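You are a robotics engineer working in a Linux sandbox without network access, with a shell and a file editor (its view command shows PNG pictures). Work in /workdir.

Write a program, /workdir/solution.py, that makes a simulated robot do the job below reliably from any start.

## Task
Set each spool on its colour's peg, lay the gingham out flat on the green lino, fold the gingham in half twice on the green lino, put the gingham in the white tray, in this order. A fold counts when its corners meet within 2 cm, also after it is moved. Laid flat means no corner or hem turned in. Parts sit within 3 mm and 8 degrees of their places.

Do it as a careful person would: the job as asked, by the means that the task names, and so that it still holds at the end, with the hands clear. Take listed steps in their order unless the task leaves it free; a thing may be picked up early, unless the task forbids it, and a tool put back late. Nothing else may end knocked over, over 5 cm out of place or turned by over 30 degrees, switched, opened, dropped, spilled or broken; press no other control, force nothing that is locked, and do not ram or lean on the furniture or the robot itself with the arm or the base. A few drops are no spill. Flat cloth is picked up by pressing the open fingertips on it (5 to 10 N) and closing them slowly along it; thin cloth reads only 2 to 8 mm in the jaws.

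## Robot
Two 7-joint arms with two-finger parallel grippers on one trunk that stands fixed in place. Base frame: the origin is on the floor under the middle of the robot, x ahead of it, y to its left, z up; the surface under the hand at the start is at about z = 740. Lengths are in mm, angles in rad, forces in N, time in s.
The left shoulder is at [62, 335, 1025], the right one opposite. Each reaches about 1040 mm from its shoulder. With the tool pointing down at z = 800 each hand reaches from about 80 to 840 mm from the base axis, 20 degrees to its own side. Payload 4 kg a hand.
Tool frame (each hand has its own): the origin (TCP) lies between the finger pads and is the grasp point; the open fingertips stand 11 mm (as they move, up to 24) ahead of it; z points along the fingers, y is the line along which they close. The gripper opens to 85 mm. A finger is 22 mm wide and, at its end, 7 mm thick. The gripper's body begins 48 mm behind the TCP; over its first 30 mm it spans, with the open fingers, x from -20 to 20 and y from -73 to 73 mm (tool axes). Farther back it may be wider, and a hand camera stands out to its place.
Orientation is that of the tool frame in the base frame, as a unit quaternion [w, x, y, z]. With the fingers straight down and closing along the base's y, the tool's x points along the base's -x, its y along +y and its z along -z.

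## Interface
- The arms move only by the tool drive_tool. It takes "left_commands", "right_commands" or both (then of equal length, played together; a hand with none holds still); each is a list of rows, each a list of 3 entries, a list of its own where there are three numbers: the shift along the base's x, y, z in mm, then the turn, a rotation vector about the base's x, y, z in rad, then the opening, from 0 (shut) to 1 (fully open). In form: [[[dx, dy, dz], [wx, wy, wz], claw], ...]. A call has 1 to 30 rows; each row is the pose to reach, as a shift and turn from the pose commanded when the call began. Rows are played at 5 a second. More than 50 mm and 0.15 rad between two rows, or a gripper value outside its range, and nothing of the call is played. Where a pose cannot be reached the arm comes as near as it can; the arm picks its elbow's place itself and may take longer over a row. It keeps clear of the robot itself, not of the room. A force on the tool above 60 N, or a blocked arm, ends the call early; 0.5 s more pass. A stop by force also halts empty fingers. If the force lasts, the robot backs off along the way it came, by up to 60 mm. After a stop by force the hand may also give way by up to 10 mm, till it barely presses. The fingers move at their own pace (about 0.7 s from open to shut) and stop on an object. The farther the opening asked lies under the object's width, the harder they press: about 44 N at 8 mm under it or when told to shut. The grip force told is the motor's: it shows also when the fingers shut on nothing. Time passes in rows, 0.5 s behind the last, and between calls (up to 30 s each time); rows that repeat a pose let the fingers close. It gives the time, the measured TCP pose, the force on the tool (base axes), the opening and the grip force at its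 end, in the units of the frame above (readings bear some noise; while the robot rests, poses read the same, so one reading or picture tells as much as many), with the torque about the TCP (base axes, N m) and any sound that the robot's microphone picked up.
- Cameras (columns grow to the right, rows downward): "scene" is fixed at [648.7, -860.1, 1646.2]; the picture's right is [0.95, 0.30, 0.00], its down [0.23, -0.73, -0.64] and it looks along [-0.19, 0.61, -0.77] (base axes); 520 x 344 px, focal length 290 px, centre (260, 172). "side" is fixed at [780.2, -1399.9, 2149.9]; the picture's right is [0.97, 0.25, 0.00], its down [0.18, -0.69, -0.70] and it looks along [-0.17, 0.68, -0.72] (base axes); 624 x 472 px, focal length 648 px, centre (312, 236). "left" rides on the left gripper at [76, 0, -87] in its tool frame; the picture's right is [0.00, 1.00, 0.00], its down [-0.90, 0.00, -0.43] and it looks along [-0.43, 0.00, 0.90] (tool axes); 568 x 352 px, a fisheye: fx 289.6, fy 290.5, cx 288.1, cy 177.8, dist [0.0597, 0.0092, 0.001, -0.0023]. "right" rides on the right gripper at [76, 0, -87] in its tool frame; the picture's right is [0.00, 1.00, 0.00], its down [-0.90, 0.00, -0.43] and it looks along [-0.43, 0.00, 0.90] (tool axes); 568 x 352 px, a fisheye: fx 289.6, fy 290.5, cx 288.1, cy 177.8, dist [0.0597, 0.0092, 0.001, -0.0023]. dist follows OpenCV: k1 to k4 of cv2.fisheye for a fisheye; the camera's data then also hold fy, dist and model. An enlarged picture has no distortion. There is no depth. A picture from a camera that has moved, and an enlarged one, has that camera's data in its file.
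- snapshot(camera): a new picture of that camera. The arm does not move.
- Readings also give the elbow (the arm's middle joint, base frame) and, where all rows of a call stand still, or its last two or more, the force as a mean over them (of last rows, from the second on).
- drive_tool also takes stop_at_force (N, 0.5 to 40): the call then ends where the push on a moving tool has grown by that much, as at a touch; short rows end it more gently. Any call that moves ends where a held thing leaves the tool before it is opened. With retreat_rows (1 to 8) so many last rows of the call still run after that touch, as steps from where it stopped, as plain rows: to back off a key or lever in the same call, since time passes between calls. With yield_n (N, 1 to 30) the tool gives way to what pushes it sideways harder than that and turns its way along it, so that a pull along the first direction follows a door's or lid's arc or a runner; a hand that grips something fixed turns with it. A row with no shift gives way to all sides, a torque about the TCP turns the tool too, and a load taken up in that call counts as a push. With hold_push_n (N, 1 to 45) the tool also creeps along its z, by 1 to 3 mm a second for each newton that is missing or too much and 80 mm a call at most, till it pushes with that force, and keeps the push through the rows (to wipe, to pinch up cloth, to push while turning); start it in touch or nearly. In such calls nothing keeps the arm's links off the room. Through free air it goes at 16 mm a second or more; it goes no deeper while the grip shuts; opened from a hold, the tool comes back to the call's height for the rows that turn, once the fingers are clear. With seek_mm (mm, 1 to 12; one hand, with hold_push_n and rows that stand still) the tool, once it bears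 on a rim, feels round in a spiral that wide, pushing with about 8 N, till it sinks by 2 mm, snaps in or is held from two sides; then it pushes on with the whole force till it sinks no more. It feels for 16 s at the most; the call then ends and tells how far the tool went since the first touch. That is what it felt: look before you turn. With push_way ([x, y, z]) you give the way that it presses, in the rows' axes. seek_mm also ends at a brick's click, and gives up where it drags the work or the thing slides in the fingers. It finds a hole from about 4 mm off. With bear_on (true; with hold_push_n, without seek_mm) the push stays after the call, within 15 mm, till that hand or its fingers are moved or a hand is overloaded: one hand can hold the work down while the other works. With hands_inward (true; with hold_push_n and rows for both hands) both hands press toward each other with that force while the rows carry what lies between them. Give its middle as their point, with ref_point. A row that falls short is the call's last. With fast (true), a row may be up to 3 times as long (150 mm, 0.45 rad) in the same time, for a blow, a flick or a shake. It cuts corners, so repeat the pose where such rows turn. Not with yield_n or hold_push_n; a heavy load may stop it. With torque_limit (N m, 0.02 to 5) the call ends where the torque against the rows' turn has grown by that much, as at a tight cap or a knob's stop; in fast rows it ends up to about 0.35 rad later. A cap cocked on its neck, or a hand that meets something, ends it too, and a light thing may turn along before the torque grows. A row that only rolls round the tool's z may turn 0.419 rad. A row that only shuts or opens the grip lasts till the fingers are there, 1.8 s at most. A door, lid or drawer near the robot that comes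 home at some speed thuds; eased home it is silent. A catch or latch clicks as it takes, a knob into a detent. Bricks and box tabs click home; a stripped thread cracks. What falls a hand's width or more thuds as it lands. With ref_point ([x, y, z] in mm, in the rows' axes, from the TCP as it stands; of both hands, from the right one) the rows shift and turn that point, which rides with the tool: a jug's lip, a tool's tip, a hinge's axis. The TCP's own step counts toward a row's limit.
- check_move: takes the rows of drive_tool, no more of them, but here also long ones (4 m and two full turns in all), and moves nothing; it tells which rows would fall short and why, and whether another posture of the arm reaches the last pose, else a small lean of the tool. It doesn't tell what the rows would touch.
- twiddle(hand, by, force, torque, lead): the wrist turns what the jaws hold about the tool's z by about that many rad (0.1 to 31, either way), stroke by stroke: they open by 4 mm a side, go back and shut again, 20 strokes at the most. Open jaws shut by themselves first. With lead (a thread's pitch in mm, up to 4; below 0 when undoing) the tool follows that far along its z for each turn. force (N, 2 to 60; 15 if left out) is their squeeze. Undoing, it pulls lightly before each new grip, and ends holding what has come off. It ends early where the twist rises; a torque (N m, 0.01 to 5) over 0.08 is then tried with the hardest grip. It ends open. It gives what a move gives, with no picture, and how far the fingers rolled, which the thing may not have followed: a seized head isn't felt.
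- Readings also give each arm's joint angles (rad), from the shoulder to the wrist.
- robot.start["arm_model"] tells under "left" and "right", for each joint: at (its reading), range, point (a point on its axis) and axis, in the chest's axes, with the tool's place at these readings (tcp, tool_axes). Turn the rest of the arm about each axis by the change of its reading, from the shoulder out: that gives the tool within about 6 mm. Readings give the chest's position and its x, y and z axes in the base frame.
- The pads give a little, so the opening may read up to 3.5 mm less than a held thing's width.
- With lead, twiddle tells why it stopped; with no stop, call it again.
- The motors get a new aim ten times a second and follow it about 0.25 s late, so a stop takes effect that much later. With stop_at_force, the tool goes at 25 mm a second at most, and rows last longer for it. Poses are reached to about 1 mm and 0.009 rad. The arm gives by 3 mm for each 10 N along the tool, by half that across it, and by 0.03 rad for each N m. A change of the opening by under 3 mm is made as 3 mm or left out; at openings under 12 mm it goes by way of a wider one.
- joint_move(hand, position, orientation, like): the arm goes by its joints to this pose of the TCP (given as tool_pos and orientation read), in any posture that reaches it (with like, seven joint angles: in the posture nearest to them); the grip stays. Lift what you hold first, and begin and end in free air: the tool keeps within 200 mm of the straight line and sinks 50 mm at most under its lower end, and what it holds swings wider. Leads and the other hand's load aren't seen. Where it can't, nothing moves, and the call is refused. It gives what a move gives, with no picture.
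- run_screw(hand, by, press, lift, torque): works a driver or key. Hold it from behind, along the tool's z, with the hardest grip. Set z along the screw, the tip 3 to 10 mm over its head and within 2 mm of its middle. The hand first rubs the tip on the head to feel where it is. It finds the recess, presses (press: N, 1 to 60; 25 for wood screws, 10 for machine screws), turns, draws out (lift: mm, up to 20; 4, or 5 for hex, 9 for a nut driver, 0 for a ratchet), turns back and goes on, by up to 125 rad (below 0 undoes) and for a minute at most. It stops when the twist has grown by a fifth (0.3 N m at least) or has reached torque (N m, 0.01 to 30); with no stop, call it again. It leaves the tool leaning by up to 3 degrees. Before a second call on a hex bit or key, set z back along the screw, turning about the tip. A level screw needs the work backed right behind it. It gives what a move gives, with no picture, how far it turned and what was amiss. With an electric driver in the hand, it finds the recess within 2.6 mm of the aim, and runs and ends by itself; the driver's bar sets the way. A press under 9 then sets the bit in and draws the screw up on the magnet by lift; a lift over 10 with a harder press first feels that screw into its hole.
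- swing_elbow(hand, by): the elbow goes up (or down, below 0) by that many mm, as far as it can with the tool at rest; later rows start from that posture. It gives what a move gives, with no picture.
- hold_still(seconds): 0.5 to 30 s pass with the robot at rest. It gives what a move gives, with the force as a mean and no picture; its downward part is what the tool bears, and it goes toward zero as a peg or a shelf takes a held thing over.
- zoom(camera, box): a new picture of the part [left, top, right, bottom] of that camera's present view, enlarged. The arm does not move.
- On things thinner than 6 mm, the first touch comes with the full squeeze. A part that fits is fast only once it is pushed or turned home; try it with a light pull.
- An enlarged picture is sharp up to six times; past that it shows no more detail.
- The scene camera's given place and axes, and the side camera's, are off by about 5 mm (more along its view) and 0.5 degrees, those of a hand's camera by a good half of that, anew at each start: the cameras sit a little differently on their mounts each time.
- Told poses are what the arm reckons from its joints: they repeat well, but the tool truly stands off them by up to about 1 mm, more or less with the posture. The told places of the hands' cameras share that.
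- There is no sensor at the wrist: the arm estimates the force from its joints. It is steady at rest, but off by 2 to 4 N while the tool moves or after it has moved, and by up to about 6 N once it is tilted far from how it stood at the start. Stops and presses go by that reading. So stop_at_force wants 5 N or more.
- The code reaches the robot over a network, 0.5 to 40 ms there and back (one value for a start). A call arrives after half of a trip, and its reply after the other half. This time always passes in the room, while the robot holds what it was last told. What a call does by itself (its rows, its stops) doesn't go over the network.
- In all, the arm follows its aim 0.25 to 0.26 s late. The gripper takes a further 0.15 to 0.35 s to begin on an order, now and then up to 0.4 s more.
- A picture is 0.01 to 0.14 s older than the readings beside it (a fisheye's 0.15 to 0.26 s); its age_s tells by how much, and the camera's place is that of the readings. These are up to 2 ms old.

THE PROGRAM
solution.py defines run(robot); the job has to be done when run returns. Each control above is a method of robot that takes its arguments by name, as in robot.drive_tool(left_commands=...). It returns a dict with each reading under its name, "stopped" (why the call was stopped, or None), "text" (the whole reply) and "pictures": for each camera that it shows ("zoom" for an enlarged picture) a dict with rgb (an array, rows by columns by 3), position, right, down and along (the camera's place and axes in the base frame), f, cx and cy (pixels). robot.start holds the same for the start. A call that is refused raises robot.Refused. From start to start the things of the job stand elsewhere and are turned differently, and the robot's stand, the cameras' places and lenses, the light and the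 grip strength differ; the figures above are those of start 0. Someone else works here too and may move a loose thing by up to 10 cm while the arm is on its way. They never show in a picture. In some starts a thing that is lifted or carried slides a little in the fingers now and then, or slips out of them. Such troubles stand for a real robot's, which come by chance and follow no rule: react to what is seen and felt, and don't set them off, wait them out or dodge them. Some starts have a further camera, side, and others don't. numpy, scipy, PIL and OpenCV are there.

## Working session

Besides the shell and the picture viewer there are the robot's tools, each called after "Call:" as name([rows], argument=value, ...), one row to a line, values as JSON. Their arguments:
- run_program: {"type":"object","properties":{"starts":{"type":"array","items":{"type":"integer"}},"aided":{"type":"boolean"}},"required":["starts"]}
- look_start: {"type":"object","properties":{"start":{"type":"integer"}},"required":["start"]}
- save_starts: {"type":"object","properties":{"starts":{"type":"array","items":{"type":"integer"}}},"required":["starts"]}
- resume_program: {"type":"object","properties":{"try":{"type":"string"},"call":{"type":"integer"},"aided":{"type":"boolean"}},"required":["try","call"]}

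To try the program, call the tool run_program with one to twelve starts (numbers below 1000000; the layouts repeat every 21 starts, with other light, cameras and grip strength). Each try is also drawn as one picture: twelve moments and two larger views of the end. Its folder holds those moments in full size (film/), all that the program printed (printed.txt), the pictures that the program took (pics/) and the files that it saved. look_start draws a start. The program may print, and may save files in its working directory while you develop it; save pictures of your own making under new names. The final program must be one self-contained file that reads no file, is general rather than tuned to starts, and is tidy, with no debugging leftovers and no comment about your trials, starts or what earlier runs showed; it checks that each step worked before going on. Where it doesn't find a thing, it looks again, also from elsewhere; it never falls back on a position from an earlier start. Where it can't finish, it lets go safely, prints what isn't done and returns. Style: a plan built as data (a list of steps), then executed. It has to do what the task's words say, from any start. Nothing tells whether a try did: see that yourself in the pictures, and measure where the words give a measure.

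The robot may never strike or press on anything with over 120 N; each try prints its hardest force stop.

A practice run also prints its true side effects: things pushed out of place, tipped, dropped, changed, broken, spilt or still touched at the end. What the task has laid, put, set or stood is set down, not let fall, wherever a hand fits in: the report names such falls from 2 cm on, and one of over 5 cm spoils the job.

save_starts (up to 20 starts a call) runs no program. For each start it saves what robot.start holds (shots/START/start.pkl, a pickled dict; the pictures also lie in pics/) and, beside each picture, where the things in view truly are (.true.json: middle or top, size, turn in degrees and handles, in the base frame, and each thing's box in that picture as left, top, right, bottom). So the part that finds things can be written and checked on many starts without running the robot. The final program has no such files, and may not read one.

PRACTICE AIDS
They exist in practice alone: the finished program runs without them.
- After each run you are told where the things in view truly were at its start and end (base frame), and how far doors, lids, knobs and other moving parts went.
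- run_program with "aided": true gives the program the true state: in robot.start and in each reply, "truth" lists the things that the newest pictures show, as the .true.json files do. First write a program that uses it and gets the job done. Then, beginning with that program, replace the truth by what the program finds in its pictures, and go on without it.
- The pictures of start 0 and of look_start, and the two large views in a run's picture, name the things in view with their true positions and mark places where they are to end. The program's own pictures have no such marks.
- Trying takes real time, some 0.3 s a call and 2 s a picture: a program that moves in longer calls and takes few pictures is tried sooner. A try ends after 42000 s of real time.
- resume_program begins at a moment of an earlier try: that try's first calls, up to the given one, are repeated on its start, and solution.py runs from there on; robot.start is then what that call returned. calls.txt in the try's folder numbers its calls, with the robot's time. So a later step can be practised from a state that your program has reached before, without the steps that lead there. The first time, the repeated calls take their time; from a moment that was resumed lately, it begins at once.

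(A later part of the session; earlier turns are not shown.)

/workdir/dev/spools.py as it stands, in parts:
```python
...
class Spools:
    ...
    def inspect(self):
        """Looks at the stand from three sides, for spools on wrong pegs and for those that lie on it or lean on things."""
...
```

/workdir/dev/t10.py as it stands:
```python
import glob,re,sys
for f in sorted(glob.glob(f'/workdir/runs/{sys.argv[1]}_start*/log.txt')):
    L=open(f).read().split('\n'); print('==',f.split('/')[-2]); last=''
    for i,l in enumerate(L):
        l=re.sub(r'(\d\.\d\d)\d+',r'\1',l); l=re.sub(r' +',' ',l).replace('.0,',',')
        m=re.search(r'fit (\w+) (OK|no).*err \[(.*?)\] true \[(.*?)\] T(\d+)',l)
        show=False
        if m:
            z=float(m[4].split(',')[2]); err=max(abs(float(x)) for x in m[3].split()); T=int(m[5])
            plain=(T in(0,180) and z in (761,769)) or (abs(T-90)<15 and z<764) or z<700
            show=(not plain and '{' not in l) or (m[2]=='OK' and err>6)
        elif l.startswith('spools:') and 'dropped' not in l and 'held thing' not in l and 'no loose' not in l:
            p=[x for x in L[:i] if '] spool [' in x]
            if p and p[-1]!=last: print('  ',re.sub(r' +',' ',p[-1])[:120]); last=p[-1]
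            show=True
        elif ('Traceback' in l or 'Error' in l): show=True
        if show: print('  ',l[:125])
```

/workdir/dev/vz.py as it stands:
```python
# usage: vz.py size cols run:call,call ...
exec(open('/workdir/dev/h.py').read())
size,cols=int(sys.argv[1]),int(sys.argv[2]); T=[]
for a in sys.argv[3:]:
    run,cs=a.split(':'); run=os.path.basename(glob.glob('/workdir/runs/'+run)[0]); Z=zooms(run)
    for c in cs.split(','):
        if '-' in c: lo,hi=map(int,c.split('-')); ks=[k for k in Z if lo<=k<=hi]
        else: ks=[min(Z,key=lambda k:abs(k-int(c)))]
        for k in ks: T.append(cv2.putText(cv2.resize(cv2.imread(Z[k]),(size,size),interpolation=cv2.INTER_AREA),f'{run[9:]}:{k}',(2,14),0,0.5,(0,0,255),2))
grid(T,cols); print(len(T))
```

Call:
run_program(starts=[165,168,188,189,190,191,192,193], aided=true)

```text
start 165: the program ran to its end; ended at 751 s after 540 calls; force stops 0; side effects: linen red on the floor; picture: runs/239_start165/film.png
truly, at the start (base frame, mm): red linen spool middle [397.0, 169.0, 769.0], turned 23.0 degrees; green linen spool middle [566.0, 161.0, 761.0], turned -68.0 degrees; blue linen spool middle [245.0, 150.0, 769.0], turned 123.0 degrees; yellow linen spool middle [333.0, 157.0, 769.0], turned -90.0 degrees; black linen spool middle [502.0, 175.0, 769.0], turned 176.0 degrees; gingham middle [695.0, 200.0, 761.0], its own corners [[712.0, 170.0, 744.0], [730.0, 75.0, 754.0], [734.0, 96.0, 776.0], [627.0, 305.0, 741.0]], 24% lying open; green lino top [490.0, -135.0, 740.0], turned -90.0 degrees; fabric tray top [385.0, -453.0, 744.0], turned -99.0 degrees; thread stand middle [393.0, 245.0, 772.0], turned -90.0 degrees; thread board middle [393.0, 205.0, 744.0], turned -90.0 degrees
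truly, at the end (base frame, mm): red linen spool middle [279.0, 208.0, 14.0], turned 152.0 degrees; green linen spool middle [330.0, 244.0, 787.0], turned -69.0 degrees; blue linen spool middle [390.0, 244.0, 787.0], turned 112.0 degrees; yellow linen spool middle [449.0, 244.0, 787.0], turned -67.0 degrees; black linen spool middle [510.0, 243.0, 787.0], turned -157.0 degrees; gingham middle [695.0, 200.0, 761.0], its own corners [[712.0, 170.0, 744.0], [730.0, 75.0, 754.0], [734.0, 96.0, 776.0], [627.0, 305.0, 741.0]], 24% lying open; green lino top [490.0, -135.0, 740.0], turned -90.0 degrees; fabric tray top [385.0, -453.0, 744.0], turned -99.0 degrees; binding leaflet middle [882.0, 100.0, 873.0], turned -90.0 degrees; white tray middle [385.0, -453.0, 755.0], turned -99.0 degrees; thread stand middle [390.0, 244.0, 772.0], turned -90.0 degrees; thread board middle [393.0, 205.0, 744.0], turned -90.0 degrees; wing nut middle [527.0, -670.0, 751.0], turned -10.0 degrees; yellow painting t-shirt middle [666.0, -460.0, 775.0], its own corners (two of the hem, then the upper outer ends) [[747.0, -464.0, 742.0], [671.0, -483.0, 741.0], [650.0, -361.0, 741.0], [727.0, -533.0, 743.0]], the middle of its top edge [575.0, -407.0, 742.0], 17% lying open; black collar middle [495.0, -715.0, 746.0], turned -90.0 degrees; wing nut middle [592.0, -670.0, 751.0], turned 7.0 degrees
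truly, parts that move: door lever turns from 0 (shut) to 40 (open) degrees: -0 at the start, -0 to -0 on the way, -0 at the end

start 168: the program ran to its end; ended at 751 s after 528 calls; force stops 0; side effects: linen red on the floor; picture: runs/239_start168/film.png
truly, at the start (base frame, mm): red linen spool middle [565.0, 176.0, 769.0], turned 163.0 degrees; green linen spool middle [574.0, 238.0, 769.0], turned -177.0 degrees; blue linen spool middle [334.0, 231.0, 769.0], turned -153.0 degrees; yellow linen spool middle [383.0, 207.0, 769.0], turned -90.0 degrees; black linen spool middle [503.0, 207.0, 769.0], turned -90.0 degrees; gingham middle [723.0, 247.0, 761.0], its own corners [[741.0, 225.0, 743.0], [740.0, 114.0, 752.0], [776.0, 162.0, 754.0], [647.0, 346.0, 741.0]], 26% lying open; green lino top [540.0, -85.0, 740.0], turned -90.0 degrees; fabric tray top [432.0, -390.0, 744.0], turned -80.0 degrees; thread stand middle [443.0, 295.0, 772.0], turned -90.0 degrees; thread board middle [443.0, 255.0, 744.0], turned -90.0 degrees; white tray middle [432.0, -390.0, 755.0], turned -80.0 degrees; yellow painting t-shirt middle [716.0, -410.0, 775.0], its own corners (two of the hem, then the upper outer ends) [[797.0, -415.0, 742.0], [721.0, -433.0, 741.0], [700.0, -312.0, 741.0], [777.0, -483.0, 743.0]], the middle of its top edge [624.0, -357.0, 742.0], 17% lying open
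truly, at the end (base frame, mm): red linen spool middle [-457.0, 330.0, 14.0], turned -85.0 degrees; green linen spool middle [383.0, 292.0, 787.0], turned -26.0 degrees; blue linen spool middle [442.0, 292.0, 787.0], turned -93.0 degrees; yellow linen spool middle [502.0, 291.0, 787.0], turned -67.0 degrees; black linen spool middle [563.0, 291.0, 787.0], turned -74.0 degrees; gingham middle [723.0, 247.0, 761.0], its own corners [[741.0, 225.0, 743.0], [740.0, 114.0, 752.0], [776.0, 162.0, 754.0], [647.0, 346.0, 741.0]], 26% lying open; green lino top [540.0, -85.0, 740.0], turned -90.0 degrees; fabric tray top [432.0, -390.0, 744.0], turned -80.0 degrees; thread stand middle [443.0, 292.0, 772.0], turned -90.0 degrees; thread board middle [443.0, 255.0, 744.0], turned -90.0 degrees; white tray middle [432.0, -390.0, 755.0], turned -80.0 degrees; wing nut middle [577.0, -620.0, 751.0], turned -10.0 degrees; black collar middle [545.0, -665.0, 746.0], turned -90.0 degrees; wing nut middle [642.0, -620.0, 751.0], turned 7.0 degrees; black collar middle [610.0, -665.0, 746.0], turned -90.0 degrees; red journal middle [615.0, -745.0, 801.0], turned -180.0 degrees

start 188: the program ran to its end; ended at 608 s after 396 calls; force stops 0; side effects: none; picture: runs/239_start188/film.png
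truly, at the start (base frame, mm): red linen spool middle [404.0, 137.0, 754.0], turned -7.0 degrees; green linen spool middle [627.0, 175.0, 754.0], turned 87.0 degrees; blue linen spool middle [323.0, 207.0, 769.0], turned -90.0 degrees; yellow linen spool middle [496.0, 157.0, 761.0], turned -144.0 degrees; black linen spool middle [503.0, 207.0, 769.0], turned -90.0 degrees; gingham middle [745.0, 250.0, 761.0], its own corners [[762.0, 220.0, 744.0], [780.0, 125.0, 754.0], [784.0, 146.0, 776.0], [677.0, 355.0, 741.0]], 24% lying open; green lino top [540.0, -85.0, 740.0], turned -90.0 degrees; fabric tray top [462.0, -389.0, 744.0], turned -94.0 degrees; thread stand middle [443.0, 295.0, 772.0], turned -90.0 degrees; thread board middle [443.0, 255.0, 744.0], turned -90.0 degrees; white tray middle [462.0, -389.0, 755.0], turned -94.0 degrees
truly, at the end (base frame, mm): red linen spool middle [325.0, 298.0, 787.0], turned -67.0 degrees; green linen spool middle [385.0, 298.0, 787.0], turned -91.0 degrees; blue linen spool middle [445.0, 298.0, 787.0], turned -67.0 degrees; yellow linen spool middle [505.0, 298.0, 787.0], turned 98.0 degrees; black linen spool middle [565.0, 298.0, 787.0], turned 44.0 degrees; gingham middle [745.0, 250.0, 761.0], its own corners [[762.0, 220.0, 744.0], [780.0, 125.0, 754.0], [784.0, 146.0, 776.0], [677.0, 355.0, 741.0]], 24% lying open; green lino top [540.0, -85.0, 740.0], turned -90.0 degrees; fabric tray top [462.0, -389.0, 744.0], turned -94.0 degrees; thread stand middle [445.0, 298.0, 772.0], turned -90.0 degrees; thread board middle [443.0, 255.0, 744.0], turned -90.0 degrees; white tray middle [462.0, -389.0, 755.0], turned -94.0 degrees; wing nut middle [577.0, -620.0, 751.0], turned -10.0 degrees; black collar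 middle [545.0, -665.0, 746.0], turned -90.0 degrees; wing nut middle [642.0, -620.0, 751.0], turned 7.0 degrees; black collar middle [610.0, -665.0, 746.0], turned -90.0 degrees; red journal middle [615.0, -745.0, 801.0], turned -180.0 degrees

start 189: the program ran to its end; ended at 449 s after 294 calls; force stops 0; side effects: none; picture: runs/239_start189/film.png
truly, at the start (base frame, mm): red linen spool middle [565.0, 176.0, 769.0], turned 163.0 degrees; green linen spool middle [574.0, 238.0, 769.0], turned -177.0 degrees; blue linen spool middle [334.0, 231.0, 769.0], turned -153.0 degrees; yellow linen spool middle [383.0, 207.0, 769.0], turned -90.0 degrees; black linen spool middle [503.0, 207.0, 769.0], turned -90.0 degrees; gingham middle [723.0, 247.0, 761.0], its own corners [[741.0, 226.0, 743.0], [740.0, 115.0, 752.0], [776.0, 162.0, 754.0], [647.0, 346.0, 741.0]], 26% lying open; green lino top [540.0, -85.0, 740.0], turned -90.0 degrees; fabric tray top [432.0, -390.0, 744.0], turned -80.0 degrees; thread stand middle [443.0, 295.0, 772.0], turned -90.0 degrees; thread board middle [443.0, 255.0, 744.0], turned -90.0 degrees; white tray middle [432.0, -390.0, 755.0], turned -80.0 degrees; yellow painting t-shirt middle [716.0, -410.0, 775.0], its own corners (two of the hem, then the upper outer ends) [[797.0, -414.0, 742.0], [721.0, -433.0, 741.0], [700.0, -311.0, 741.0], [777.0, -483.0, 743.0]], the middle of its top edge [624.0, -357.0, 742.0], 17% lying open
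truly, at the end (base frame, mm): red linen spool middle [323.0, 295.0, 787.0], turned -22.0 degrees; green linen spool middle [382.0, 296.0, 787.0], turned -134.0 degrees; blue linen spool middle [442.0, 296.0, 787.0], turned -92.0 degrees; yellow linen spool middle [503.0, 296.0, 787.0], turned -80.0 degrees; black linen spool middle [562.0, 296.0, 787.0], turned -68.0 degrees; gingham middle [723.0, 247.0, 761.0], its own corners [[741.0, 226.0, 743.0], [740.0, 115.0, 752.0], [776.0, 162.0, 754.0], [647.0, 346.0, 741.0]], 26% lying open; green lino top [540.0, -85.0, 740.0], turned -90.0 degrees; fabric tray top [432.0, -390.0, 744.0], turned -80.0 degrees; thread stand middle [443.0, 296.0, 772.0], turned -90.0 degrees; thread board middle [443.0, 255.0, 744.0], turned -90.0 degrees; white tray middle [432.0, -390.0, 755.0], turned -80.0 degrees; wing nut middle [577.0, -620.0, 751.0], turned -10.0 degrees; black collar middle [545.0, -665.0, 746.0], turned -90.0 degrees; wing nut middle [642.0, -620.0, 751.0], turned 7.0 degrees; black collar middle [610.0, -665.0, 746.0], turned -90.0 degrees; red journal middle [615.0, -745.0, 801.0], turned -180.0 degrees

start 190: the program ran to its end; ended at 344 s after 238 calls; force stops 0; side effects: none; picture: runs/239_start190/film.png
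truly, at the start (base frame, mm): red linen spool middle [443.0, 257.0, 769.0], turned -90.0 degrees; green linen spool middle [572.0, 240.0, 769.0], turned -147.0 degrees; blue linen spool middle [291.0, 243.0, 769.0], turned -75.0 degrees; yellow linen spool middle [385.0, 226.0, 769.0], turned -132.0 degrees; black linen spool middle [503.0, 257.0, 769.0], turned -90.0 degrees; gingham middle [727.0, 241.0, 766.0], its own corners [[738.0, 214.0, 751.0], [773.0, 113.0, 759.0], [767.0, 150.0, 770.0], [643.0, 315.0, 742.0]], 17% lying open; green lino top [540.0, -35.0, 740.0], turned -90.0 degrees; fabric tray top [425.0, -282.0, 744.0], turned -101.0 degrees; thread stand middle [443.0, 345.0, 772.0], turned -90.0 degrees; thread board middle [443.0, 305.0, 744.0], turned -90.0 degrees; white tray middle [425.0, -282.0, 755.0], turned -101.0 degrees
truly, at the end (base frame, mm): red linen spool middle [324.0, 345.0, 787.0], turned -54.0 degrees; green linen spool middle [383.0, 345.0, 787.0], turned 157.0 degrees; blue linen spool middle [443.0, 346.0, 787.0], turned -60.0 degrees; yellow linen spool middle [504.0, 345.0, 787.0], turned -123.0 degrees; black linen spool middle [563.0, 346.0, 787.0], turned -66.0 degrees; gingham middle [727.0, 241.0, 766.0], its own corners [[738.0, 214.0, 751.0], [773.0, 113.0, 759.0], [767.0, 150.0, 770.0], [643.0, 315.0, 742.0]], 17% lying open; green lino top [540.0, -35.0, 740.0], turned -90.0 degrees; fabric tray top [425.0, -282.0, 744.0], turned -101.0 degrees; thread board middle [443.0, 305.0, 744.0], turned -90.0 degrees; thread stand middle [443.0, 345.0, 772.0], turned -90.0 degrees; wing nut middle [577.0, -570.0, 751.0], turned -10.0 degrees; black collar middle [545.0, -615.0, 746.0], turned -90.0 degrees; white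 tray middle [425.0, -282.0, 755.0], turned -101.0 degrees; red journal middle [615.0, -695.0, 801.0], turned -180.0 degrees; black collar middle [610.0, -615.0, 746.0], turned -90.0 degrees; wing nut middle [642.0, -570.0, 751.0], turned 7.0 degrees

start 191: the program ran to its end; ended at 401 s after 275 calls; force stops 0; side effects: none; picture: runs/239_start191/film.png
truly, at the start (base frame, mm): red linen spool middle [493.0, 257.0, 769.0], turned -90.0 degrees; green linen spool middle [660.0, 212.0, 765.0], turned 92.0 degrees; blue linen spool middle [345.0, 234.0, 769.0], turned 107.0 degrees; yellow linen spool middle [433.0, 257.0, 769.0], turned -90.0 degrees; black linen spool middle [553.0, 257.0, 769.0], turned -90.0 degrees; gingham middle [795.0, 300.0, 761.0], its own corners [[812.0, 269.0, 744.0], [830.0, 175.0, 754.0], [834.0, 196.0, 776.0], [727.0, 405.0, 741.0]], 24% lying open; green lino top [590.0, -35.0, 740.0], turned -90.0 degrees; fabric tray top [474.0, -397.0, 744.0], turned -83.0 degrees; thread stand middle [493.0, 345.0, 772.0], turned -90.0 degrees; thread board middle [493.0, 305.0, 744.0], turned -90.0 degrees
truly, at the end (base frame, mm): red linen spool middle [372.0, 344.0, 787.0], turned -67.0 degrees; green linen spool middle [432.0, 344.0, 787.0], turned 112.0 degrees; blue linen spool middle [493.0, 345.0, 787.0], turned 121.0 degrees; yellow linen spool middle [552.0, 345.0, 787.0], turned -148.0 degrees; black linen spool middle [612.0, 345.0, 787.0], turned -68.0 degrees; gingham middle [795.0, 300.0, 761.0], its own corners [[812.0, 269.0, 744.0], [830.0, 175.0, 754.0], [834.0, 196.0, 776.0], [727.0, 405.0, 741.0]], 24% lying open; green lino top [590.0, -35.0, 740.0], turned -90.0 degrees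; fabric tray top [474.0, -397.0, 744.0], turned -83.0 degrees; thread board middle [493.0, 305.0, 744.0], turned -90.0 degrees; thread stand middle [493.0, 345.0, 772.0], turned -90.0 degrees; white tray middle [474.0, -397.0, 755.0], turned -83.0 degrees; black collar middle [595.0, -615.0, 746.0], turned -90.0 degrees; wing nut middle [627.0, -570.0, 751.0], turned -10.0 degrees; red journal middle [665.0, -695.0, 801.0], turned -180.0 degrees; black collar middle [660.0, -615.0, 746.0], turned -90.0 degrees; wing nut middle [692.0, -570.0, 751.0], turned 7.0 degrees

start 192: the program ran to its end; ended at 408 s after 263 calls; force stops 0; side effects: none; picture: runs/239_start192/film.png
truly, at the start (base frame, mm): red linen spool middle [467.0, 180.0, 769.0], turned -33.0 degrees; green linen spool middle [593.0, 149.0, 769.0], turned 59.0 degrees; blue linen spool middle [528.0, 172.0, 769.0], turned -179.0 degrees; yellow linen spool middle [383.0, 157.0, 769.0], turned -90.0 degrees; black linen spool middle [509.0, 128.0, 769.0], turned 93.0 degrees; gingham middle [745.0, 200.0, 761.0], its own corners [[762.0, 169.0, 744.0], [780.0, 75.0, 754.0], [784.0, 96.0, 776.0], [677.0, 305.0, 741.0]], 24% lying open; green lino top [540.0, -135.0, 740.0], turned -90.0 degrees; fabric tray top [403.0, -512.0, 744.0], turned -93.0 degrees; thread stand middle [443.0, 245.0, 772.0], turned -90.0 degrees; thread board middle [443.0, 205.0, 744.0], turned -90.0 degrees
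truly, at the end (base frame, mm): red linen spool middle [322.0, 247.0, 787.0], turned 155.0 degrees; green linen spool middle [382.0, 246.0, 787.0], turned 67.0 degrees; blue linen spool middle [443.0, 246.0, 787.0], turned -85.0 degrees; yellow linen spool middle [502.0, 246.0, 787.0], turned -69.0 degrees; black linen spool middle [563.0, 245.0, 787.0], turned 110.0 degrees; gingham middle [745.0, 200.0, 761.0], its own corners [[762.0, 169.0, 744.0], [780.0, 75.0, 754.0], [784.0, 96.0, 776.0], [677.0, 305.0, 741.0]], 24% lying open; green lino top [540.0, -135.0, 740.0], turned -90.0 degrees; fabric tray top [403.0, -512.0, 744.0], turned -93.0 degrees; thread stand middle [442.0, 246.0, 772.0], turned -90.0 degrees; thread board middle [443.0, 205.0, 744.0], turned -90.0 degrees; white tray middle [403.0, -512.0, 755.0], turned -93.0 degrees; wing nut middle [577.0, -670.0, 751.0], turned -10.0 degrees; black collar middle [545.0, -715.0, 746.0], turned -90.0 degrees; yellow painting t-shirt middle [716.0, -460.0, 775.0], its own corners (two of the hem, then the upper outer ends) [[797.0, -465.0, 742.0], [721.0, -483.0, 741.0], [700.0, -362.0, 741.0], [777.0, -533.0, 743.0]], the middle of its top edge [624.0, -407.0, 742.0], 17% lying open; wing nut middle [642.0, -670.0, 751.0], turned 7.0 degrees

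start 193: the program ran to its end; ended at 750 s after 522 calls; force stops 0; side effects: linen black on the floor; picture: runs/239_start193/film.png
truly, at the start (base frame, mm): red linen spool middle [379.0, 232.0, 769.0], turned 12.0 degrees; green linen spool middle [465.0, 138.0, 754.0], turned -167.0 degrees; blue linen spool middle [530.0, 192.0, 769.0], turned -166.0 degrees; yellow linen spool middle [333.0, 207.0, 769.0], turned -90.0 degrees; black linen spool middle [240.0, 156.0, 764.0], turned 125.0 degrees; gingham middle [675.0, 192.0, 767.0], its own corners [[686.0, 162.0, 742.0], [698.0, 64.0, 761.0], [712.0, 87.0, 771.0], [597.0, 295.0, 743.0]], 16% lying open; green lino top [490.0, -85.0, 740.0], turned -90.0 degrees; fabric tray top [360.0, -432.0, 744.0], turned -98.0 degrees; thread stand middle [393.0, 295.0, 772.0], turned -90.0 degrees; thread board middle [393.0, 255.0, 744.0], turned -90.0 degrees
truly, at the end (base frame, mm): red linen spool middle [275.0, 294.0, 787.0], turned 113.0 degrees; green linen spool middle [334.0, 294.0, 787.0], turned 23.0 degrees; blue linen spool middle [395.0, 294.0, 787.0], turned -111.0 degrees; yellow linen spool middle [455.0, 294.0, 787.0], turned -79.0 degrees; black linen spool middle [707.0, 476.0, 14.0], turned -54.0 degrees; gingham middle [675.0, 192.0, 767.0], its own corners [[686.0, 162.0, 742.0], [698.0, 64.0, 761.0], [712.0, 87.0, 771.0], [597.0, 295.0, 743.0]], 16% lying open; green lino top [490.0, -85.0, 740.0], turned -90.0 degrees; fabric tray top [360.0, -432.0, 744.0], turned -98.0 degrees; binding leaflet middle [882.0, 150.0, 873.0], turned -90.0 degrees; white tray middle [360.0, -432.0, 755.0], turned -98.0 degrees; wing nut middle [527.0, -620.0, 751.0],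 turned -10.0 degrees; black collar middle [495.0, -665.0, 746.0], turned -90.0 degrees; wing nut middle [592.0, -620.0, 751.0], turned 7.0 degrees; yellow painting t-shirt middle [666.0, -410.0, 775.0], its own corners (two of the hem, then the upper outer ends) [[747.0, -415.0, 742.0], [671.0, -433.0, 741.0], [650.0, -312.0, 741.0], [727.0, -483.0, 743.0]], the middle of its top edge [574.0, -357.0, 742.0], 17% lying open; black collar middle [560.0, -665.0, 746.0], turned -90.0 degrees; red journal middle [565.0, -745.0, 801.0], turned -180.0 degrees
```

```bash
cd /workdir; python3 dev/t10.py 239 | grep -v "fit .* OK .*780.0" | head -50;  for a in "165 red" "168 red" "193 black"; do set -- $a; echo "== $1"; grep -v "  fit" runs/239_start$1/log.txt | grep -A2 "spool \[.* ${2:0:3}" | tail -4 | cut -c1-190; done; cat runs/239*/log.txt | grep -c DROP; cat runs/239*/log.txt | grep -c "^spools: stopped"
```

```text
== 239_start165
   [46 t86] fit blue no [41, 92, 86, 35] tilt 72 err [215.6 105.7 18. ] true [182, 139, 747.0] T130 
   [121 t198] fit blue no [33, 52, 81, 16] tilt 39 err [-24.9 -20.8 -2. ] true [414, 241, 787.0] T180 
   [246 t372] fit green no [31, 58, 79, 18] tilt 36 err [-25.4 -20.9 -6. ] true [354, 243, 787.0] T0 
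   [265 t400] spool [454.8 -5.3] None green T0 z761.0 err[-1.2 -0.3] peg yaw 2.36 lean 0.25 w 44 room 130.9
   spools: a spool is no longer where it was seen; looking again
   spools: a spool is no longer where it was seen; looking again
   spools: a spool is no longer where it was seen; looking again
== 239_start168
   [69 t113] fit yellow no [39, 62, 78, 26] tilt 18 err [21.1 -8.8 -2. ] true [481, 292, 787.0] T0 
== 239_start188
   [243 t380] fit yellow no [4, 96, 77, 2] tilt 75 err [-131. 12.6 -20. ] true [516, 284, 787.0] T0 
== 239_start189
   [69 t118] fit yellow no [33, 94, 96, 33] tilt 57 err [-20.9 -6.1 -34. ] true [528, 295, 787.0] T0 
   [130 t208] fit green no [38, 42, 69, 18] tilt 13 err [41.2 -3.1 14. ] true [362, 288, 787.0] T0 
   [191 t292] fit red OK [83, 57, 64, 16] tilt 36 err [-3.8 -7.4 11. ] true [262, 277, 754.0] T90 
   [200 t306] spool [258.2 269.6] -100 red l T90 z754.0 err[-3.8 -7.4] lay yaw 2.96 lean 0.25 w 54 room -7.1
   spools: the fingers missed the spool; looking again
== 239_start190
   [69 t116] fit yellow no [16, 41, 66, 8] tilt 51 err [188.2 -37.8 -10. ] true [479, 340, 787.0] T0 
   [127 t193] fit red no [41, 92, 99, 19] tilt 9 err [-0.8 1.1 1. ] true [301, 346, 787.0] T0 
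== 239_start191
   [69 t110] fit green no [38, 74, 84, 33] tilt 63 err [-229.8 135.6 -3. ] true [658, 210, 764.0] T18 
   [117 t171] fit black no [39, 98, 87, 24] tilt 79 err [-25.9 10.8 -24. ] true [636, 335, 787.0] T0 
   [117 t171] fit green no [40, 96, 80, 38] tilt 71 err [-225.9 135.5 3. ] true [658, 210, 764.0] T18 
   [194 t281] fit green no [32, 35, 98, 17] tilt 53 err [ 29.7 -16.3 -18. ] true [408, 341, 787.0] T0 
== 239_start192
   [137 t224] fit blue no [32, 58, 93, 22] tilt 50 err [ 24.8 -21.9 -10. ] true [419, 246, 787.0] T0 
   [198 t312] fit green no [13, 88, 99, 18] tilt 78 err [-27. -10.9 20. ] true [403, 234, 787.0] T0 
== 239_start193
   [46 t89] fit black no [97, 5, 0, 56] tilt 15 err [ 63.8 239.9 42. ] true [240, 156, 764.0] T19 
== 165
[159 t254] spool [396.1 168.9] None red l T0 z769.0 err[-0.9 -0.1] peg yaw 1.83 lean 0.25 w 44 room 28.0
[165 t262] sag 6.0
[167 t266] DROP
== 168
[177 t273] spool [566.2 175.2] None red l T0 z769.0 err[ 1.2 -0.8] peg yaw 2.88 lean 0.25 w 44 room 41.5
[185 t285] DROP
spools: dropped; looking again
== 193
[77 t131] spool [242.3 149.3] None black T19 z764.0 err[ 2.3 -6.7] move yaw 1.57 lean 0.25 w 48 room 5.8
[87 t147] spool [423.9 -29.7] None black T0 z761.0 err[ 0.9 -0.7] peg yaw 2.36 lean 0.25 w 44 room 103.9
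[95 t158] DROP
spools: dropped; looking again
24
5
```

```bash
cd /workdir
cat dev/seecloth.py dev/fold.py
```

```text
# ---------------------------------------------------------------- finding the cloth

SIDE, CHECK = 360.0, 21.7
FROM_SIDE, FROM_HEM = 45.0, 10.0


class Hem:
    """A place at the cloth's edge, the way the edge runs there and the way into the cloth."""

    def __init__(self, xy, along, inward):
        self.xy, self.along, self.inward = xy, along, inward


class Corner:
    """A tip of an outline, the edges a little way from it, and how much it looks like a flat true corner (0 to 1)."""

    def __init__(self, xy, hems, quality):
        self.xy, self.hems, self.quality = xy, hems, quality

    def hem_toward(self, xy):
        return max(self.hems, key=lambda hem: hem.along @ (xy - self.xy))


def evenly(outline):
    """The outline as smooth points a millimetre apart, counterclockwise."""
    closed = np.vstack([outline, outline[:1]])
    closed[:-1] = np.mean([np.roll(outline, k, 0) for k in range(-2, 3)], 0)
    closed[-1] = closed[0]
    run = np.concatenate([[0], np.cumsum(np.linalg.norm(np.diff(closed, axis=0), axis=1))])
    points = np.column_stack([np.interp(np.arange(0, run[-1]), run, closed[:, i]) for i in (0, 1)])
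    return points if cv2.contourArea(points.astype(np.float32), oriented=True) > 0 else points[::-1]


def fit_edge(points):
    """The middle of the points, the way they run and how far they stray from that line."""
    middle = points.mean(0)
    _, spread, axes = np.linalg.svd(points - middle, full_matrices=False)
    return middle, axes[0] * np.sign(axes[0] @ (points[-1] - points[0])), spread[1] / np.sqrt(len(points))


def crossing(a, e, b, f):
    """Where the line through a along e meets the line through b along f."""
    return a + e * np.linalg.lstsq(np.column_stack([e, -f]), b - a, rcond=None)[0][0]


def tint_at(view, places):
    tint = view.at(np.log(view.rgb[..., 0] / view.rgb[..., 2]), places)
    return tint - tint.mean()


def checks_along(view, xy, edges):
    """The share of the pattern at a corner that is made up of stripes along its two edges."""
    places = lattice(*[np.arange(3, 44)] * 2)
    tint = tint_at(view, xy + places @ np.array(edges))
    powers = [max(abs(np.mean(tint * np.exp(2j * np.pi * places[:, i] / (CHECK * k)))) ** 2 for k in (0.89, 0.945, 1))
              for i in (0, 1)]
    return 4 * np.sqrt(powers[0] * powers[1]) / max(tint.var(), 1e-4)


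def stripes(view, xy, way, inward, depth):
    """The stripes that run inward from this place, as a wave along that way: 1j if one begins there, -1j if one ends."""
    places = lattice(np.linspace(-CHECK, CHECK, 44, endpoint=False), np.arange(4, depth))
    return np.mean(tint_at(view, xy + places @ np.array([way, inward])) * np.exp(2j * np.pi * places[:, 0] / CHECK))


def find_corners(view, outline):
    """The outline's tips, those most like a true corner first."""
    points = evenly(outline)
    ahead, behind = (np.roll(points, k, 0) - points for k in (-22, 22))
    angle = np.arctan2(ahead[:, 0] * behind[:, 1] - ahead[:, 1] * behind[:, 0], np.sum(ahead * behind, 1)) % (2 * np.pi)
    sharpest = np.min([np.roll(angle, k) for k in range(-22, 23)], 0)
    corners = []
    for i in np.flatnonzero((angle <= sharpest) & (angle < 2.4)):
        def edges(first, last):
            return [fit_edge(points[(i + s * np.arange(first, last)) % len(points)]) for s in (1, -1)]

        (a, e, stray_e), (b, f, stray_f) = edges(7, 44)
        meet = crossing(a, e, b, f)
        blunt = np.linalg.norm(points - meet, axis=1).min()
        xy = meet if blunt < 7 else points[i]
        shape = np.exp(-(e @ f / 0.45) ** 2 - (max(stray_e, stray_f) / 2.5) ** 2 - (max(blunt - 2.5, 0) / 5) ** 2)
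        beside = lattice([-9], np.arange(-9, 30, 3))
        free = view.at(view.seen & (view.warmth < 0.11), xy + np.vstack([beside, beside[:, ::-1]]) @ np.array([e, f]))
        hems = [Hem(middle + way * (FROM_SIDE - (middle - xy) @ way), way, s * across(way))
                for s, (middle, way, _) in zip((1, -1), edges(20, 75))]
        corners.append(Corner(xy, hems, shape * free.mean() ** 2 * checks_along(view, xy, (e, f))))
    return sorted(corners, key=lambda corner: -corner.quality)


class Sheet:
    """The four-sided figure that fits an outline, and how far the outline falls short of it."""

    def __init__(self, outline):
        points = evenly(outline)
        corners = cv2.boxPoints(cv2.minAreaRect(points.astype(np.float32))).astype(float)
        corners = np.array(sorted(corners, key=lambda corner: heading(corner - points.mean(0))))
        for band in (40, 15, 8):
            lines = []
            for a, b in zip(corners, np.roll(corners, -1, 0)):
                along, inside = (points - a) @ (b - a) / norm(b - a) ** 2, (points - a) @ across(unit(b - a))
                near = (abs(along - 0.5) < 0.42) & (abs(inside) < band)
                lines.append(fit_edge(points[near])[:2] if near.sum() > 30 else (a, unit(b - a)))
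            corners = np.array([crossing(*lines[i - 1], *lines[i]) for i in range(4)])
        self.corners, self.middle, self.area = corners, corners.mean(0), area(outline)
        self.sides = np.linalg.norm(np.roll(corners, -1, 0) - corners, axis=1)
        rims = [np.linspace(corners[i - 1], corners[i], 80) for i in range(4)]
        self.flaw = -min(cv2.pointPolygonTest(points.astype(np.float32), tuple(p), True) for p in np.vstack(rims))

    def is_flat(self):
        skew = np.ptp(np.linalg.norm(self.corners[:2] - self.corners[2:], axis=1))
        return self.sides.min() > SIDE - 12 and self.flaw < 8 and skew < 15 and 0.995 < self.area / SIDE ** 2 < 1.1

    def corner(self, way):
        return self.corners[np.argmax(self.corners @ way)]

    def edge_middles(self, way):
        """The middles of the four edges, counterclockwise from the one that lies that way."""
        middles = (self.corners + np.roll(self.corners, -1, 0)) / 2
        return np.roll(middles, -np.argmax(middles @ way), 0)

    def extent(self, way):
        """The lengths of the two sides that run most nearly that way."""
        first = np.argmax((np.roll(self.corners, -1, 0) - self.corners) @ way / self.sides)
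        return self.sides[[first, first - 2]]


# ---------------------------------------------------------------- folding

FOLD_X, FOLD_DRAG, FOLD_WIDTH, FOLD_STROKE = 365.0, 330.0, 44.0, 20.0
FOLD_TILT = 0.17
EDGE_DEPTH, TOW_LEAN, EAR = 26.0, 1.18, 34.0
CORNER_FALL, HEM_SLACK, FOLD_LEAD = np.array([30.0, 29.0]), 10.0, 13.0
SIDEWAYS_POSTURE = [-1.2, 1.3, -1.2, 1.9, 0.25, 0.9, 1.7]
TRAILER, STEER = 135.0, 0.62


def fingertips(pose):
    return pose.p + tip_ahead(0) * pose.axes[:, 2]


def by_fingertips(point, yaw, lean=(0.0, 0.0), hand=None):
    """The pose with the shut fingertips at this point; for a given hand, leaning as that one needs to reach it."""
    pose = Pose(point, yaw, lean, 0)
    pose = pose.shifted(point - fingertips(pose))
    pose = reachable(hand, pose) if hand else pose
    return pose.shifted(point - fingertips(pose))


def tow_path(hitch, facing, goal, way):
    """The places and headings of a towed cloth's front that bring it to the goal, heading about that way."""
    path = []
    while (goal - hitch) @ way > 1 and len(path) < 60:
        axle = hitch - TRAILER * toward(facing)
        aim = goal + ((axle - goal) @ way + 110) * way
        steer = np.clip(3 * wrap(heading(aim - axle) - facing), -STEER, STEER)
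        step = min(15.0, (goal - hitch) @ way + 1)
        hitch, facing = hitch + step * toward(facing + steer), facing + step * np.sin(steer) / TRAILER
        path.append((hitch, facing, (goal - hitch) @ way))
    return path


class Folder:
    """Folds the cloth twice and tows it into the tray."""

    def __init__(self, cloth, tray):
        self.cloth, self.tray, self.bench, self.arms = cloth, tray, cloth.bench, cloth.arms
        self.half = self.near = self.facing = None

    def check_fold(self, outline, size):
        """Layers that do not lie on each other make the outline larger than it should be."""
        self.cloth.sheet = sheet = Sheet(outline)
        excess = np.array([sheet.extent(way) for way in (across(self.facing), self.facing)]) - size[:, None]
        self.near = sheet.middle
        state(f"FOLD u {excess[0]} v {excess[1]} flaw {sheet.flaw:.1f} miss {miss()}")  # dev
        if abs(excess).max() > 16 or sheet.flaw > 18:
            raise Trouble("the corners do not meet")

    def check_strip(self):
        self.check_fold(self.cloth.inspect(self.near)[0], self.half * [1, 2])

    def check_square(self):
        """Checks the twice folded cloth, and that it lies either in the tray or well clear of it."""
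        self.tray.find()
        self.check_fold(self.find_square(), self.half)
        closeup(self)  # dev
        sheet = self.cloth.sheet
        if not self.tray.holds(sheet.corners) and self.tray.beyond(sheet.edge_middles(self.facing)).min() < 95:
            raise Trouble("the gingham lies on or against the tray's rim")

    def check_tray(self):
        self.check_square()
        if not self.tray.holds(self.cloth.sheet.corners):
            raise Trouble("the gingham is not inside the tray")

    def take_middle(self):
        """Pinches both ends of the stripe's edge that runs across the middle of the cloth."""
        cloth, bench = self.cloth, self.bench
        ends = dict(zip(HANDS, cloth.sheet.edge_middles(toward(np.pi / 2))[::2]))
        span = ends["left"] - ends["right"]
        way, inward = across(unit(span)), {hand: -side_of(hand) * unit(span) for hand in HANDS}
        wave = 1j * np.sign(stripes(cloth.view, ends["right"], way, unit(span), norm(span) - 4).imag)

        def pose(hand):
            return over_table(ends[hand] + FROM_HEM * inward[hand], heading(span) + np.pi * (hand == "right"), FOLD_WIDTH)

        bench.travel_both({hand: pose(hand).shifted(52 * UP).but(width=FULL_OPENING) for hand in HANDS})
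        for hand in HANDS:
            view = Map([bench.picture(hand, FINGERTIPS)], TABLE + 2, ends[hand], 60, 0.5)
            seen = stripes(view, ends[hand], way, inward[hand], 4 + CHECK)
            print("  middle off", round(np.angle(seen / wave) / (2 * np.pi) * CHECK, 1), round(abs(seen), 3))  # dev
            ends[hand] = ends[hand] + np.angle(seen / wave) / (2 * np.pi) * CHECK * way
        cloth.pinch({hand: pose(hand) for hand in HANDS})

    def fold_once(self):
        """Lifts the cloth by the middles of its side hems till both halves hang, and lays it down toward the robot."""
        cloth, arms = self.cloth, self.arms
        self.half = np.array([cloth.sheet.extent(way).mean() / 2 for way in np.eye(2)])
        drop = self.half[0]
        self.take_middle()
        left, right = (fingertips(arms.pose(hand))[:2] for hand in HANDS)
        gap, end = norm(left - right) + 1, np.array([FOLD_X, cloth.place[1]])

        def stage(xy, height, line=np.pi / 2):
            return {hand: by_fingertips(at(xy + side_of(hand) * gap / 2 * toward(line), TABLE + height),
                                        line + np.pi * (hand == "right"), hand=hand) for hand in HANDS}

        cloth.move_abreast([stage((left + right) / 2, height, heading(left - right)) for height in (98, drop + 13)] +
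                           [stage(end + [FOLD_DRAG, 0], drop + 13)], step=30)
        arms.rest(1.0)
        state("hang")  # dev
        cloth.check_hold(HANDS)
        way_down = ((FOLD_DRAG, drop - 12), (0.65 * FOLD_DRAG, drop - 45), (60, 26), (35, 11), (FOLD_STROKE - 5, 8))
        cloth.move_abreast([stage(end + [back, 0], height) for back, height in way_down], step=25)
        arms.grip({hand: 34 for hand in HANDS})
        cloth.press(HANDS, 3)
        cloth.bear({hand: [arms.pose(hand).shifted([-FOLD_STROKE, 0, 0])] for hand in HANDS}, 3)
        arms.move({hand: [arms.pose(hand).shifted([-8, 0, rise]) for rise in (20, 60)] for hand in HANDS}, step=15)
        self.near, self.facing = end + [drop / 2, 0], toward(-np.pi / 2)

    def take_fold(self, end, along, way, depth):
        """Pins the cloth that deep behind the end of a fold which faces that way, and sweeps the fold against the pinning finger."""
        hand, cloth, arms = "left", self.cloth, self.arms

        def pose(shut):
            width = (1 - shut) * (depth + 12)
            height = 4.5 - width / 2 * np.sin(FOLD_TILT) + tip_ahead(width) - tip_ahead(0)
            middle = end + 13 * along + (6 - depth / 2 - 0.42 * shut * (depth + 12)) * way
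            return by_fingertips(at(middle, TABLE + height), heading(along), -FOLD_TILT * way, hand).but(width=width)

        self.bench.park("right")
        self.bench.travel_both({hand: pose(0).shifted(12 * UP)})
        cloth.press([hand], PINCH_PUSH)
        sunk = (arms.pose(hand).p - pose(0).p) * UP
        cloth.bear({hand: [pose(shut).shifted(sunk) for shut in np.linspace(0, 1, 8)[1:]]}, PINCH_PUSH)
        cloth.bear({hand: [arms.pose(hand).but(width=0)]}, PINCH_PUSH)
        cloth.rise([hand], 20)
        state(f"fold taken 20 {miss()}")  # dev
        cloth.check_hold([hand])

    def take_edge(self, raised, grip, aside, least):
        """Raises an edge through those poses of the left hand and shuts the right one on its faces, coming in that much aside."""
        bench, arms = self.bench, self.arms
        raised = [arms.pose("left").shifted(-12 * UP)] + raised
        bench.go("left", *raised[1:], step=20)
        state(f"K seen {miss()}")  # dev
        wait, close, inside = (grip.shifted(aside + deep * grip.axes[:, 2] + rise * UP) for deep, rise in ((-90, 25), (-28, 3), (EDGE_DEPTH, 0)))
        bench.swing_to("right", wait.shifted(at(-40 * grip.lean, 75)), SIDEWAYS_POSTURE)
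        print("  joints", arms.last["right_joint angles"])  # dev
        self.cloth.check_hold(["left"])
        bench.go("right", wait, close, step=25)
        bench.go("right", inside, step=15)
        eye(bench, "right")  # dev
        arms.go("right", *[inside.blend(inside.shifted(-aside).but(width=14), t) for t in (0.25, 0.5, 0.75, 1)])
        arms.grip({"right": 0})
        state("pinched K"); eye(bench, "right")  # dev
        if arms.opening("right") < least:
            bench.go("right", inside, close, wait, step=15)
            bench.go("left", *raised[::-1], step=20)
            arms.grip({"left": PINCH_WIDTH})
            raise Trouble("not all the layers are in the fingers")

    def take_end(self):
        """Raises the right end's hems by the fold till they run straight up from their corners, and takes them near those."""
        end, other_end, corner = (self.cloth.sheet.corner(way) for way in ((-1, -1), (-1, 1), (1, -1)))
        along, hem = unit(other_end - end), unit(corner - end)
        self.take_fold(end, along, across(along), 20)
        corner, reach = at(end + self.half[0] * hem, TABLE + 4), self.half[0] - 13
        ways = [unit(at(inward * along - np.cos(slope) * hem, np.sin(slope))) for slope, inward in ((0.35, 0.14), (0.65, 0.23), (0.97, 0.35))]
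        grip = by_fingertips(corner + EAR * ways[-1] - at(4 * (along + hem), 0), np.pi + heading(along), 0.98 * along)
        self.take_edge([by_fingertips(corner + reach * way, np.pi / 2, (0.25, -0.25), "left") for way in ways],
                       grip.but(width=FULL_OPENING), at(-14 * hem, 0), 1.9)
        return reach - EAR - 3

    def lower_corner(self, start):
        """Where the corners that stay on the lino are seen, and the way of their hem from there."""
        view = Map([self.bench.picture("right", WIDE)], TABLE + 4, start + [0, 230], 100)
        patch = view.seen & (view.warmth > 0.11) & (self.bench.table.at(self.cloth.wood, view.xy) < 0.5)
        outlines = view.outlines(view.grown(view.grown(patch & (view.xy[..., 1] > start[1] + 165), -1.5), 1.5))
        top(view, outlines[:1])  # dev
        corner = max(find_corners(view, outlines[0]) if outlines else [], key=lambda corner: corner.xy.sum(), default=None)
        inward = corner and corner.hem_toward(corner.xy - [100, 0]).along
        state(f"K+ seen {corner.xy} q {corner.quality:.2f} from start {corner.xy - start} inward {np.degrees(wrap(heading(inward) - np.pi)):.1f}")  # dev
        if not corner or norm(corner.xy - start - [10, 235]) > 60 or inward[0] > -0.9:
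            raise Trouble("the lower corners are out of place")
        return corner.xy, inward

    def turn_over(self, gap):
        """Carries the held end over the other one and lays its corners on those that it sees there."""
        cloth, arms = self.cloth, self.arms

        def stage(xy, height, turned, tilt, inward=toward(np.pi), landed=0.0):
            turn = wrap(heading(inward) - np.pi)
            span = (gap - landed * HEM_SLACK) * inward - landed * FOLD_LEAD * across(inward)
            return {"left": by_fingertips(at(xy + span, TABLE + height), np.pi / 2 + turned * np.pi + turn,
                                          (0.45 - 0.1 * turned, 0), "left"),
                    "right": by_fingertips(at(xy, TABLE + height), 2 * np.pi + turn, (-0.38 * np.sin(turned * np.pi), tilt), "right")}

        now = {hand: arms.pose(hand) for hand in HANDS}
        start = np.array([FOLD_X + 15 + gap, min(fingertips(now["left"])[1], -88)])
        level, spans, stages = stage(start, 170, 0.1, 0.5), [norm(fingertips(now["right"]) - fingertips(now["left"])), gap], []
        for t in (0.25, 0.5, 0.75, 1):
            left, right = (now[hand].blend(level[hand], t) for hand in HANDS)
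            span = fingertips(right) - fingertips(left)
            stages.append({"left": left, "right": right.shifted(np.interp(t, [0, 1], spans) * unit(span) - span)})
        cloth.move_abreast(stages + [stage(start - [0, 30], 145, 0.1, 0.5)], step=25)
        state("hem level")  # dev
        cloth.check_hold(HANDS)
        way_over = ((20, 135, 0.35, 0.2), (90, 135, 0.55, 0.0), (145, 95, 0.9, -0.2))
        cloth.move_abreast([stage(start + [0, ahead], *rest) for ahead, *rest in way_over], step=20)
        cloth.check_hold(HANDS)
        corner, inward = self.lower_corner(start)
        self.facing = back = across(inward)
        end = corner + CORNER_FALL @ [inward, back] + HEM_SLACK * inward
        cloth.move_abreast([stage(end + short * back, height, 1, -0.2, inward, landed)
                            for short, height, landed in ((30, 48, 0.7), (8, 22, 1), (0, 13, 1))], step=15)
        state(f"laid {miss()} {fingertips(arms.pose('right'))}")  # dev
        self.brush_down("left", inward)
        arms.go("right", arms.pose("right").shifted(at(-HEM_SLACK * inward, 0)))
        self.brush_down("right", -back)
        self.near = corner + self.half @ [inward, back] / 2

    def brush_down(self, hand, way):
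        """Opens the hand and tips over, that way, the edge that stood between its fingers."""
        self.arms.grip({hand: 24})
        self.arms.go(hand, *[self.arms.pose(hand).shifted(at(out * way, rise)) for out, rise in ((30, -1), (36, 20), (36, 60))], step=12)

    def fold_twice(self):
        """Takes the right end of the folded cloth by its two corners and lays it on the left end."""
        self.turn_over(self.take_end())
        self.bench.go_home()

    def find_square(self):
        """The outline of the folded cloth, on the lino or in the tray."""
        tray = self.tray
        view = Map([self.bench.look("right", self.near, 400, box=WIDE)], TABLE + 6, self.near, 230)
        in_tray, at_tray = (view.box(tray.middle, tray.way, half, half) for half in (TRAY_INSIDE, TRAY_HALF + 22))
        white = np.percentile(view.saturation[in_tray & view.seen], 25) if (in_tray & view.seen).any() else 0
        cloth = view.gingham((self.bench.table.at(self.cloth.wood, view.xy) > 0.5) & ~in_tray)
        cloth &= ~at_tray | (view.saturation > white + 0.11)
        outlines = view.outlines(view.grown(view.grown(view.grown(view.grown(cloth, -2), 10), -20), 12))
        top(view, outlines[:1])  # dev
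        if not outlines or area(outlines[0]) < 100 ** 2:
            raise Trouble("the folded gingham is not where it was")
        return view.outlines(view.filled(hull(view.xy[cloth & view.grown(view.filled(outlines[0]), 5)])))[0]

    def take_front(self):
        """Raises the near end of the second fold with the left hand, so that the right one can take its middle."""
        arms = self.arms
        near, far = (self.cloth.sheet.corner(self.facing + side * across(self.facing)) for side in (-1, 1))
        along = unit(far - near)
        back = across(along)
        self.take_fold(near, along, -back, 28)
        raised = [by_fingertips(at(near + out * along + 25 * back, TABLE + height), heading(along), -0.1 * back, "left")
                  for out, height in ((20, 32), (34, 63))]
        grip = by_fingertips(at((near + far) / 2 + 4 * back, TABLE + 48), np.pi + heading(along), TOW_LEAN * back)
        self.take_edge(raised, grip.but(width=62), 8 * UP, 2.6)
        self.bench.go("left", raised[0], step=20)
        arms.grip({"left": 24})
        self.bench.go("left", *[arms.pose("left").shifted(at(-30 * along, rise)) for rise in (25, 100)], step=20)
        state(f"hem held {miss()}")  # dev
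        self.bench.park("left")

    def tow(self):
        """Draws the held cloth over the rim into the tray."""
        hand, arms, tray = "right", self.arms, self.tray
        held, lead = arms.pose(hand), self.half[1] / 2 - EDGE_DEPTH - 3
        path = tow_path(fingertips(held)[:2], heading(-held.lean), tray.middle + lead * tray.way, tray.way)
        arms.go(hand, *[by_fingertips(at(p, TABLE + min(np.interp(left, (0, 25, 70), (14, 34, 58)), 42 + 5 * i)), facing + 1.5 * np.pi,
                                      -np.interp(left, (0, 70, 250), (0.3, 1, TOW_LEAN)) * toward(facing))
                        for i, (p, facing, left) in enumerate(path)])
        state(f"hem landed {miss()}")  # dev
        self.facing = -unit(arms.pose(hand).lean)
        self.near = fingertips(arms.pose(hand))[:2] - lead * self.facing
        if norm(self.near - tray.middle) > 25:
            raise Trouble("the gingham stayed behind")
        self.brush_down(hand, self.facing)

    def put_away(self):
        if not self.tray.holds(self.cloth.sheet.corners):
            self.take_front()
            self.tow()
            self.bench.go_home()
```

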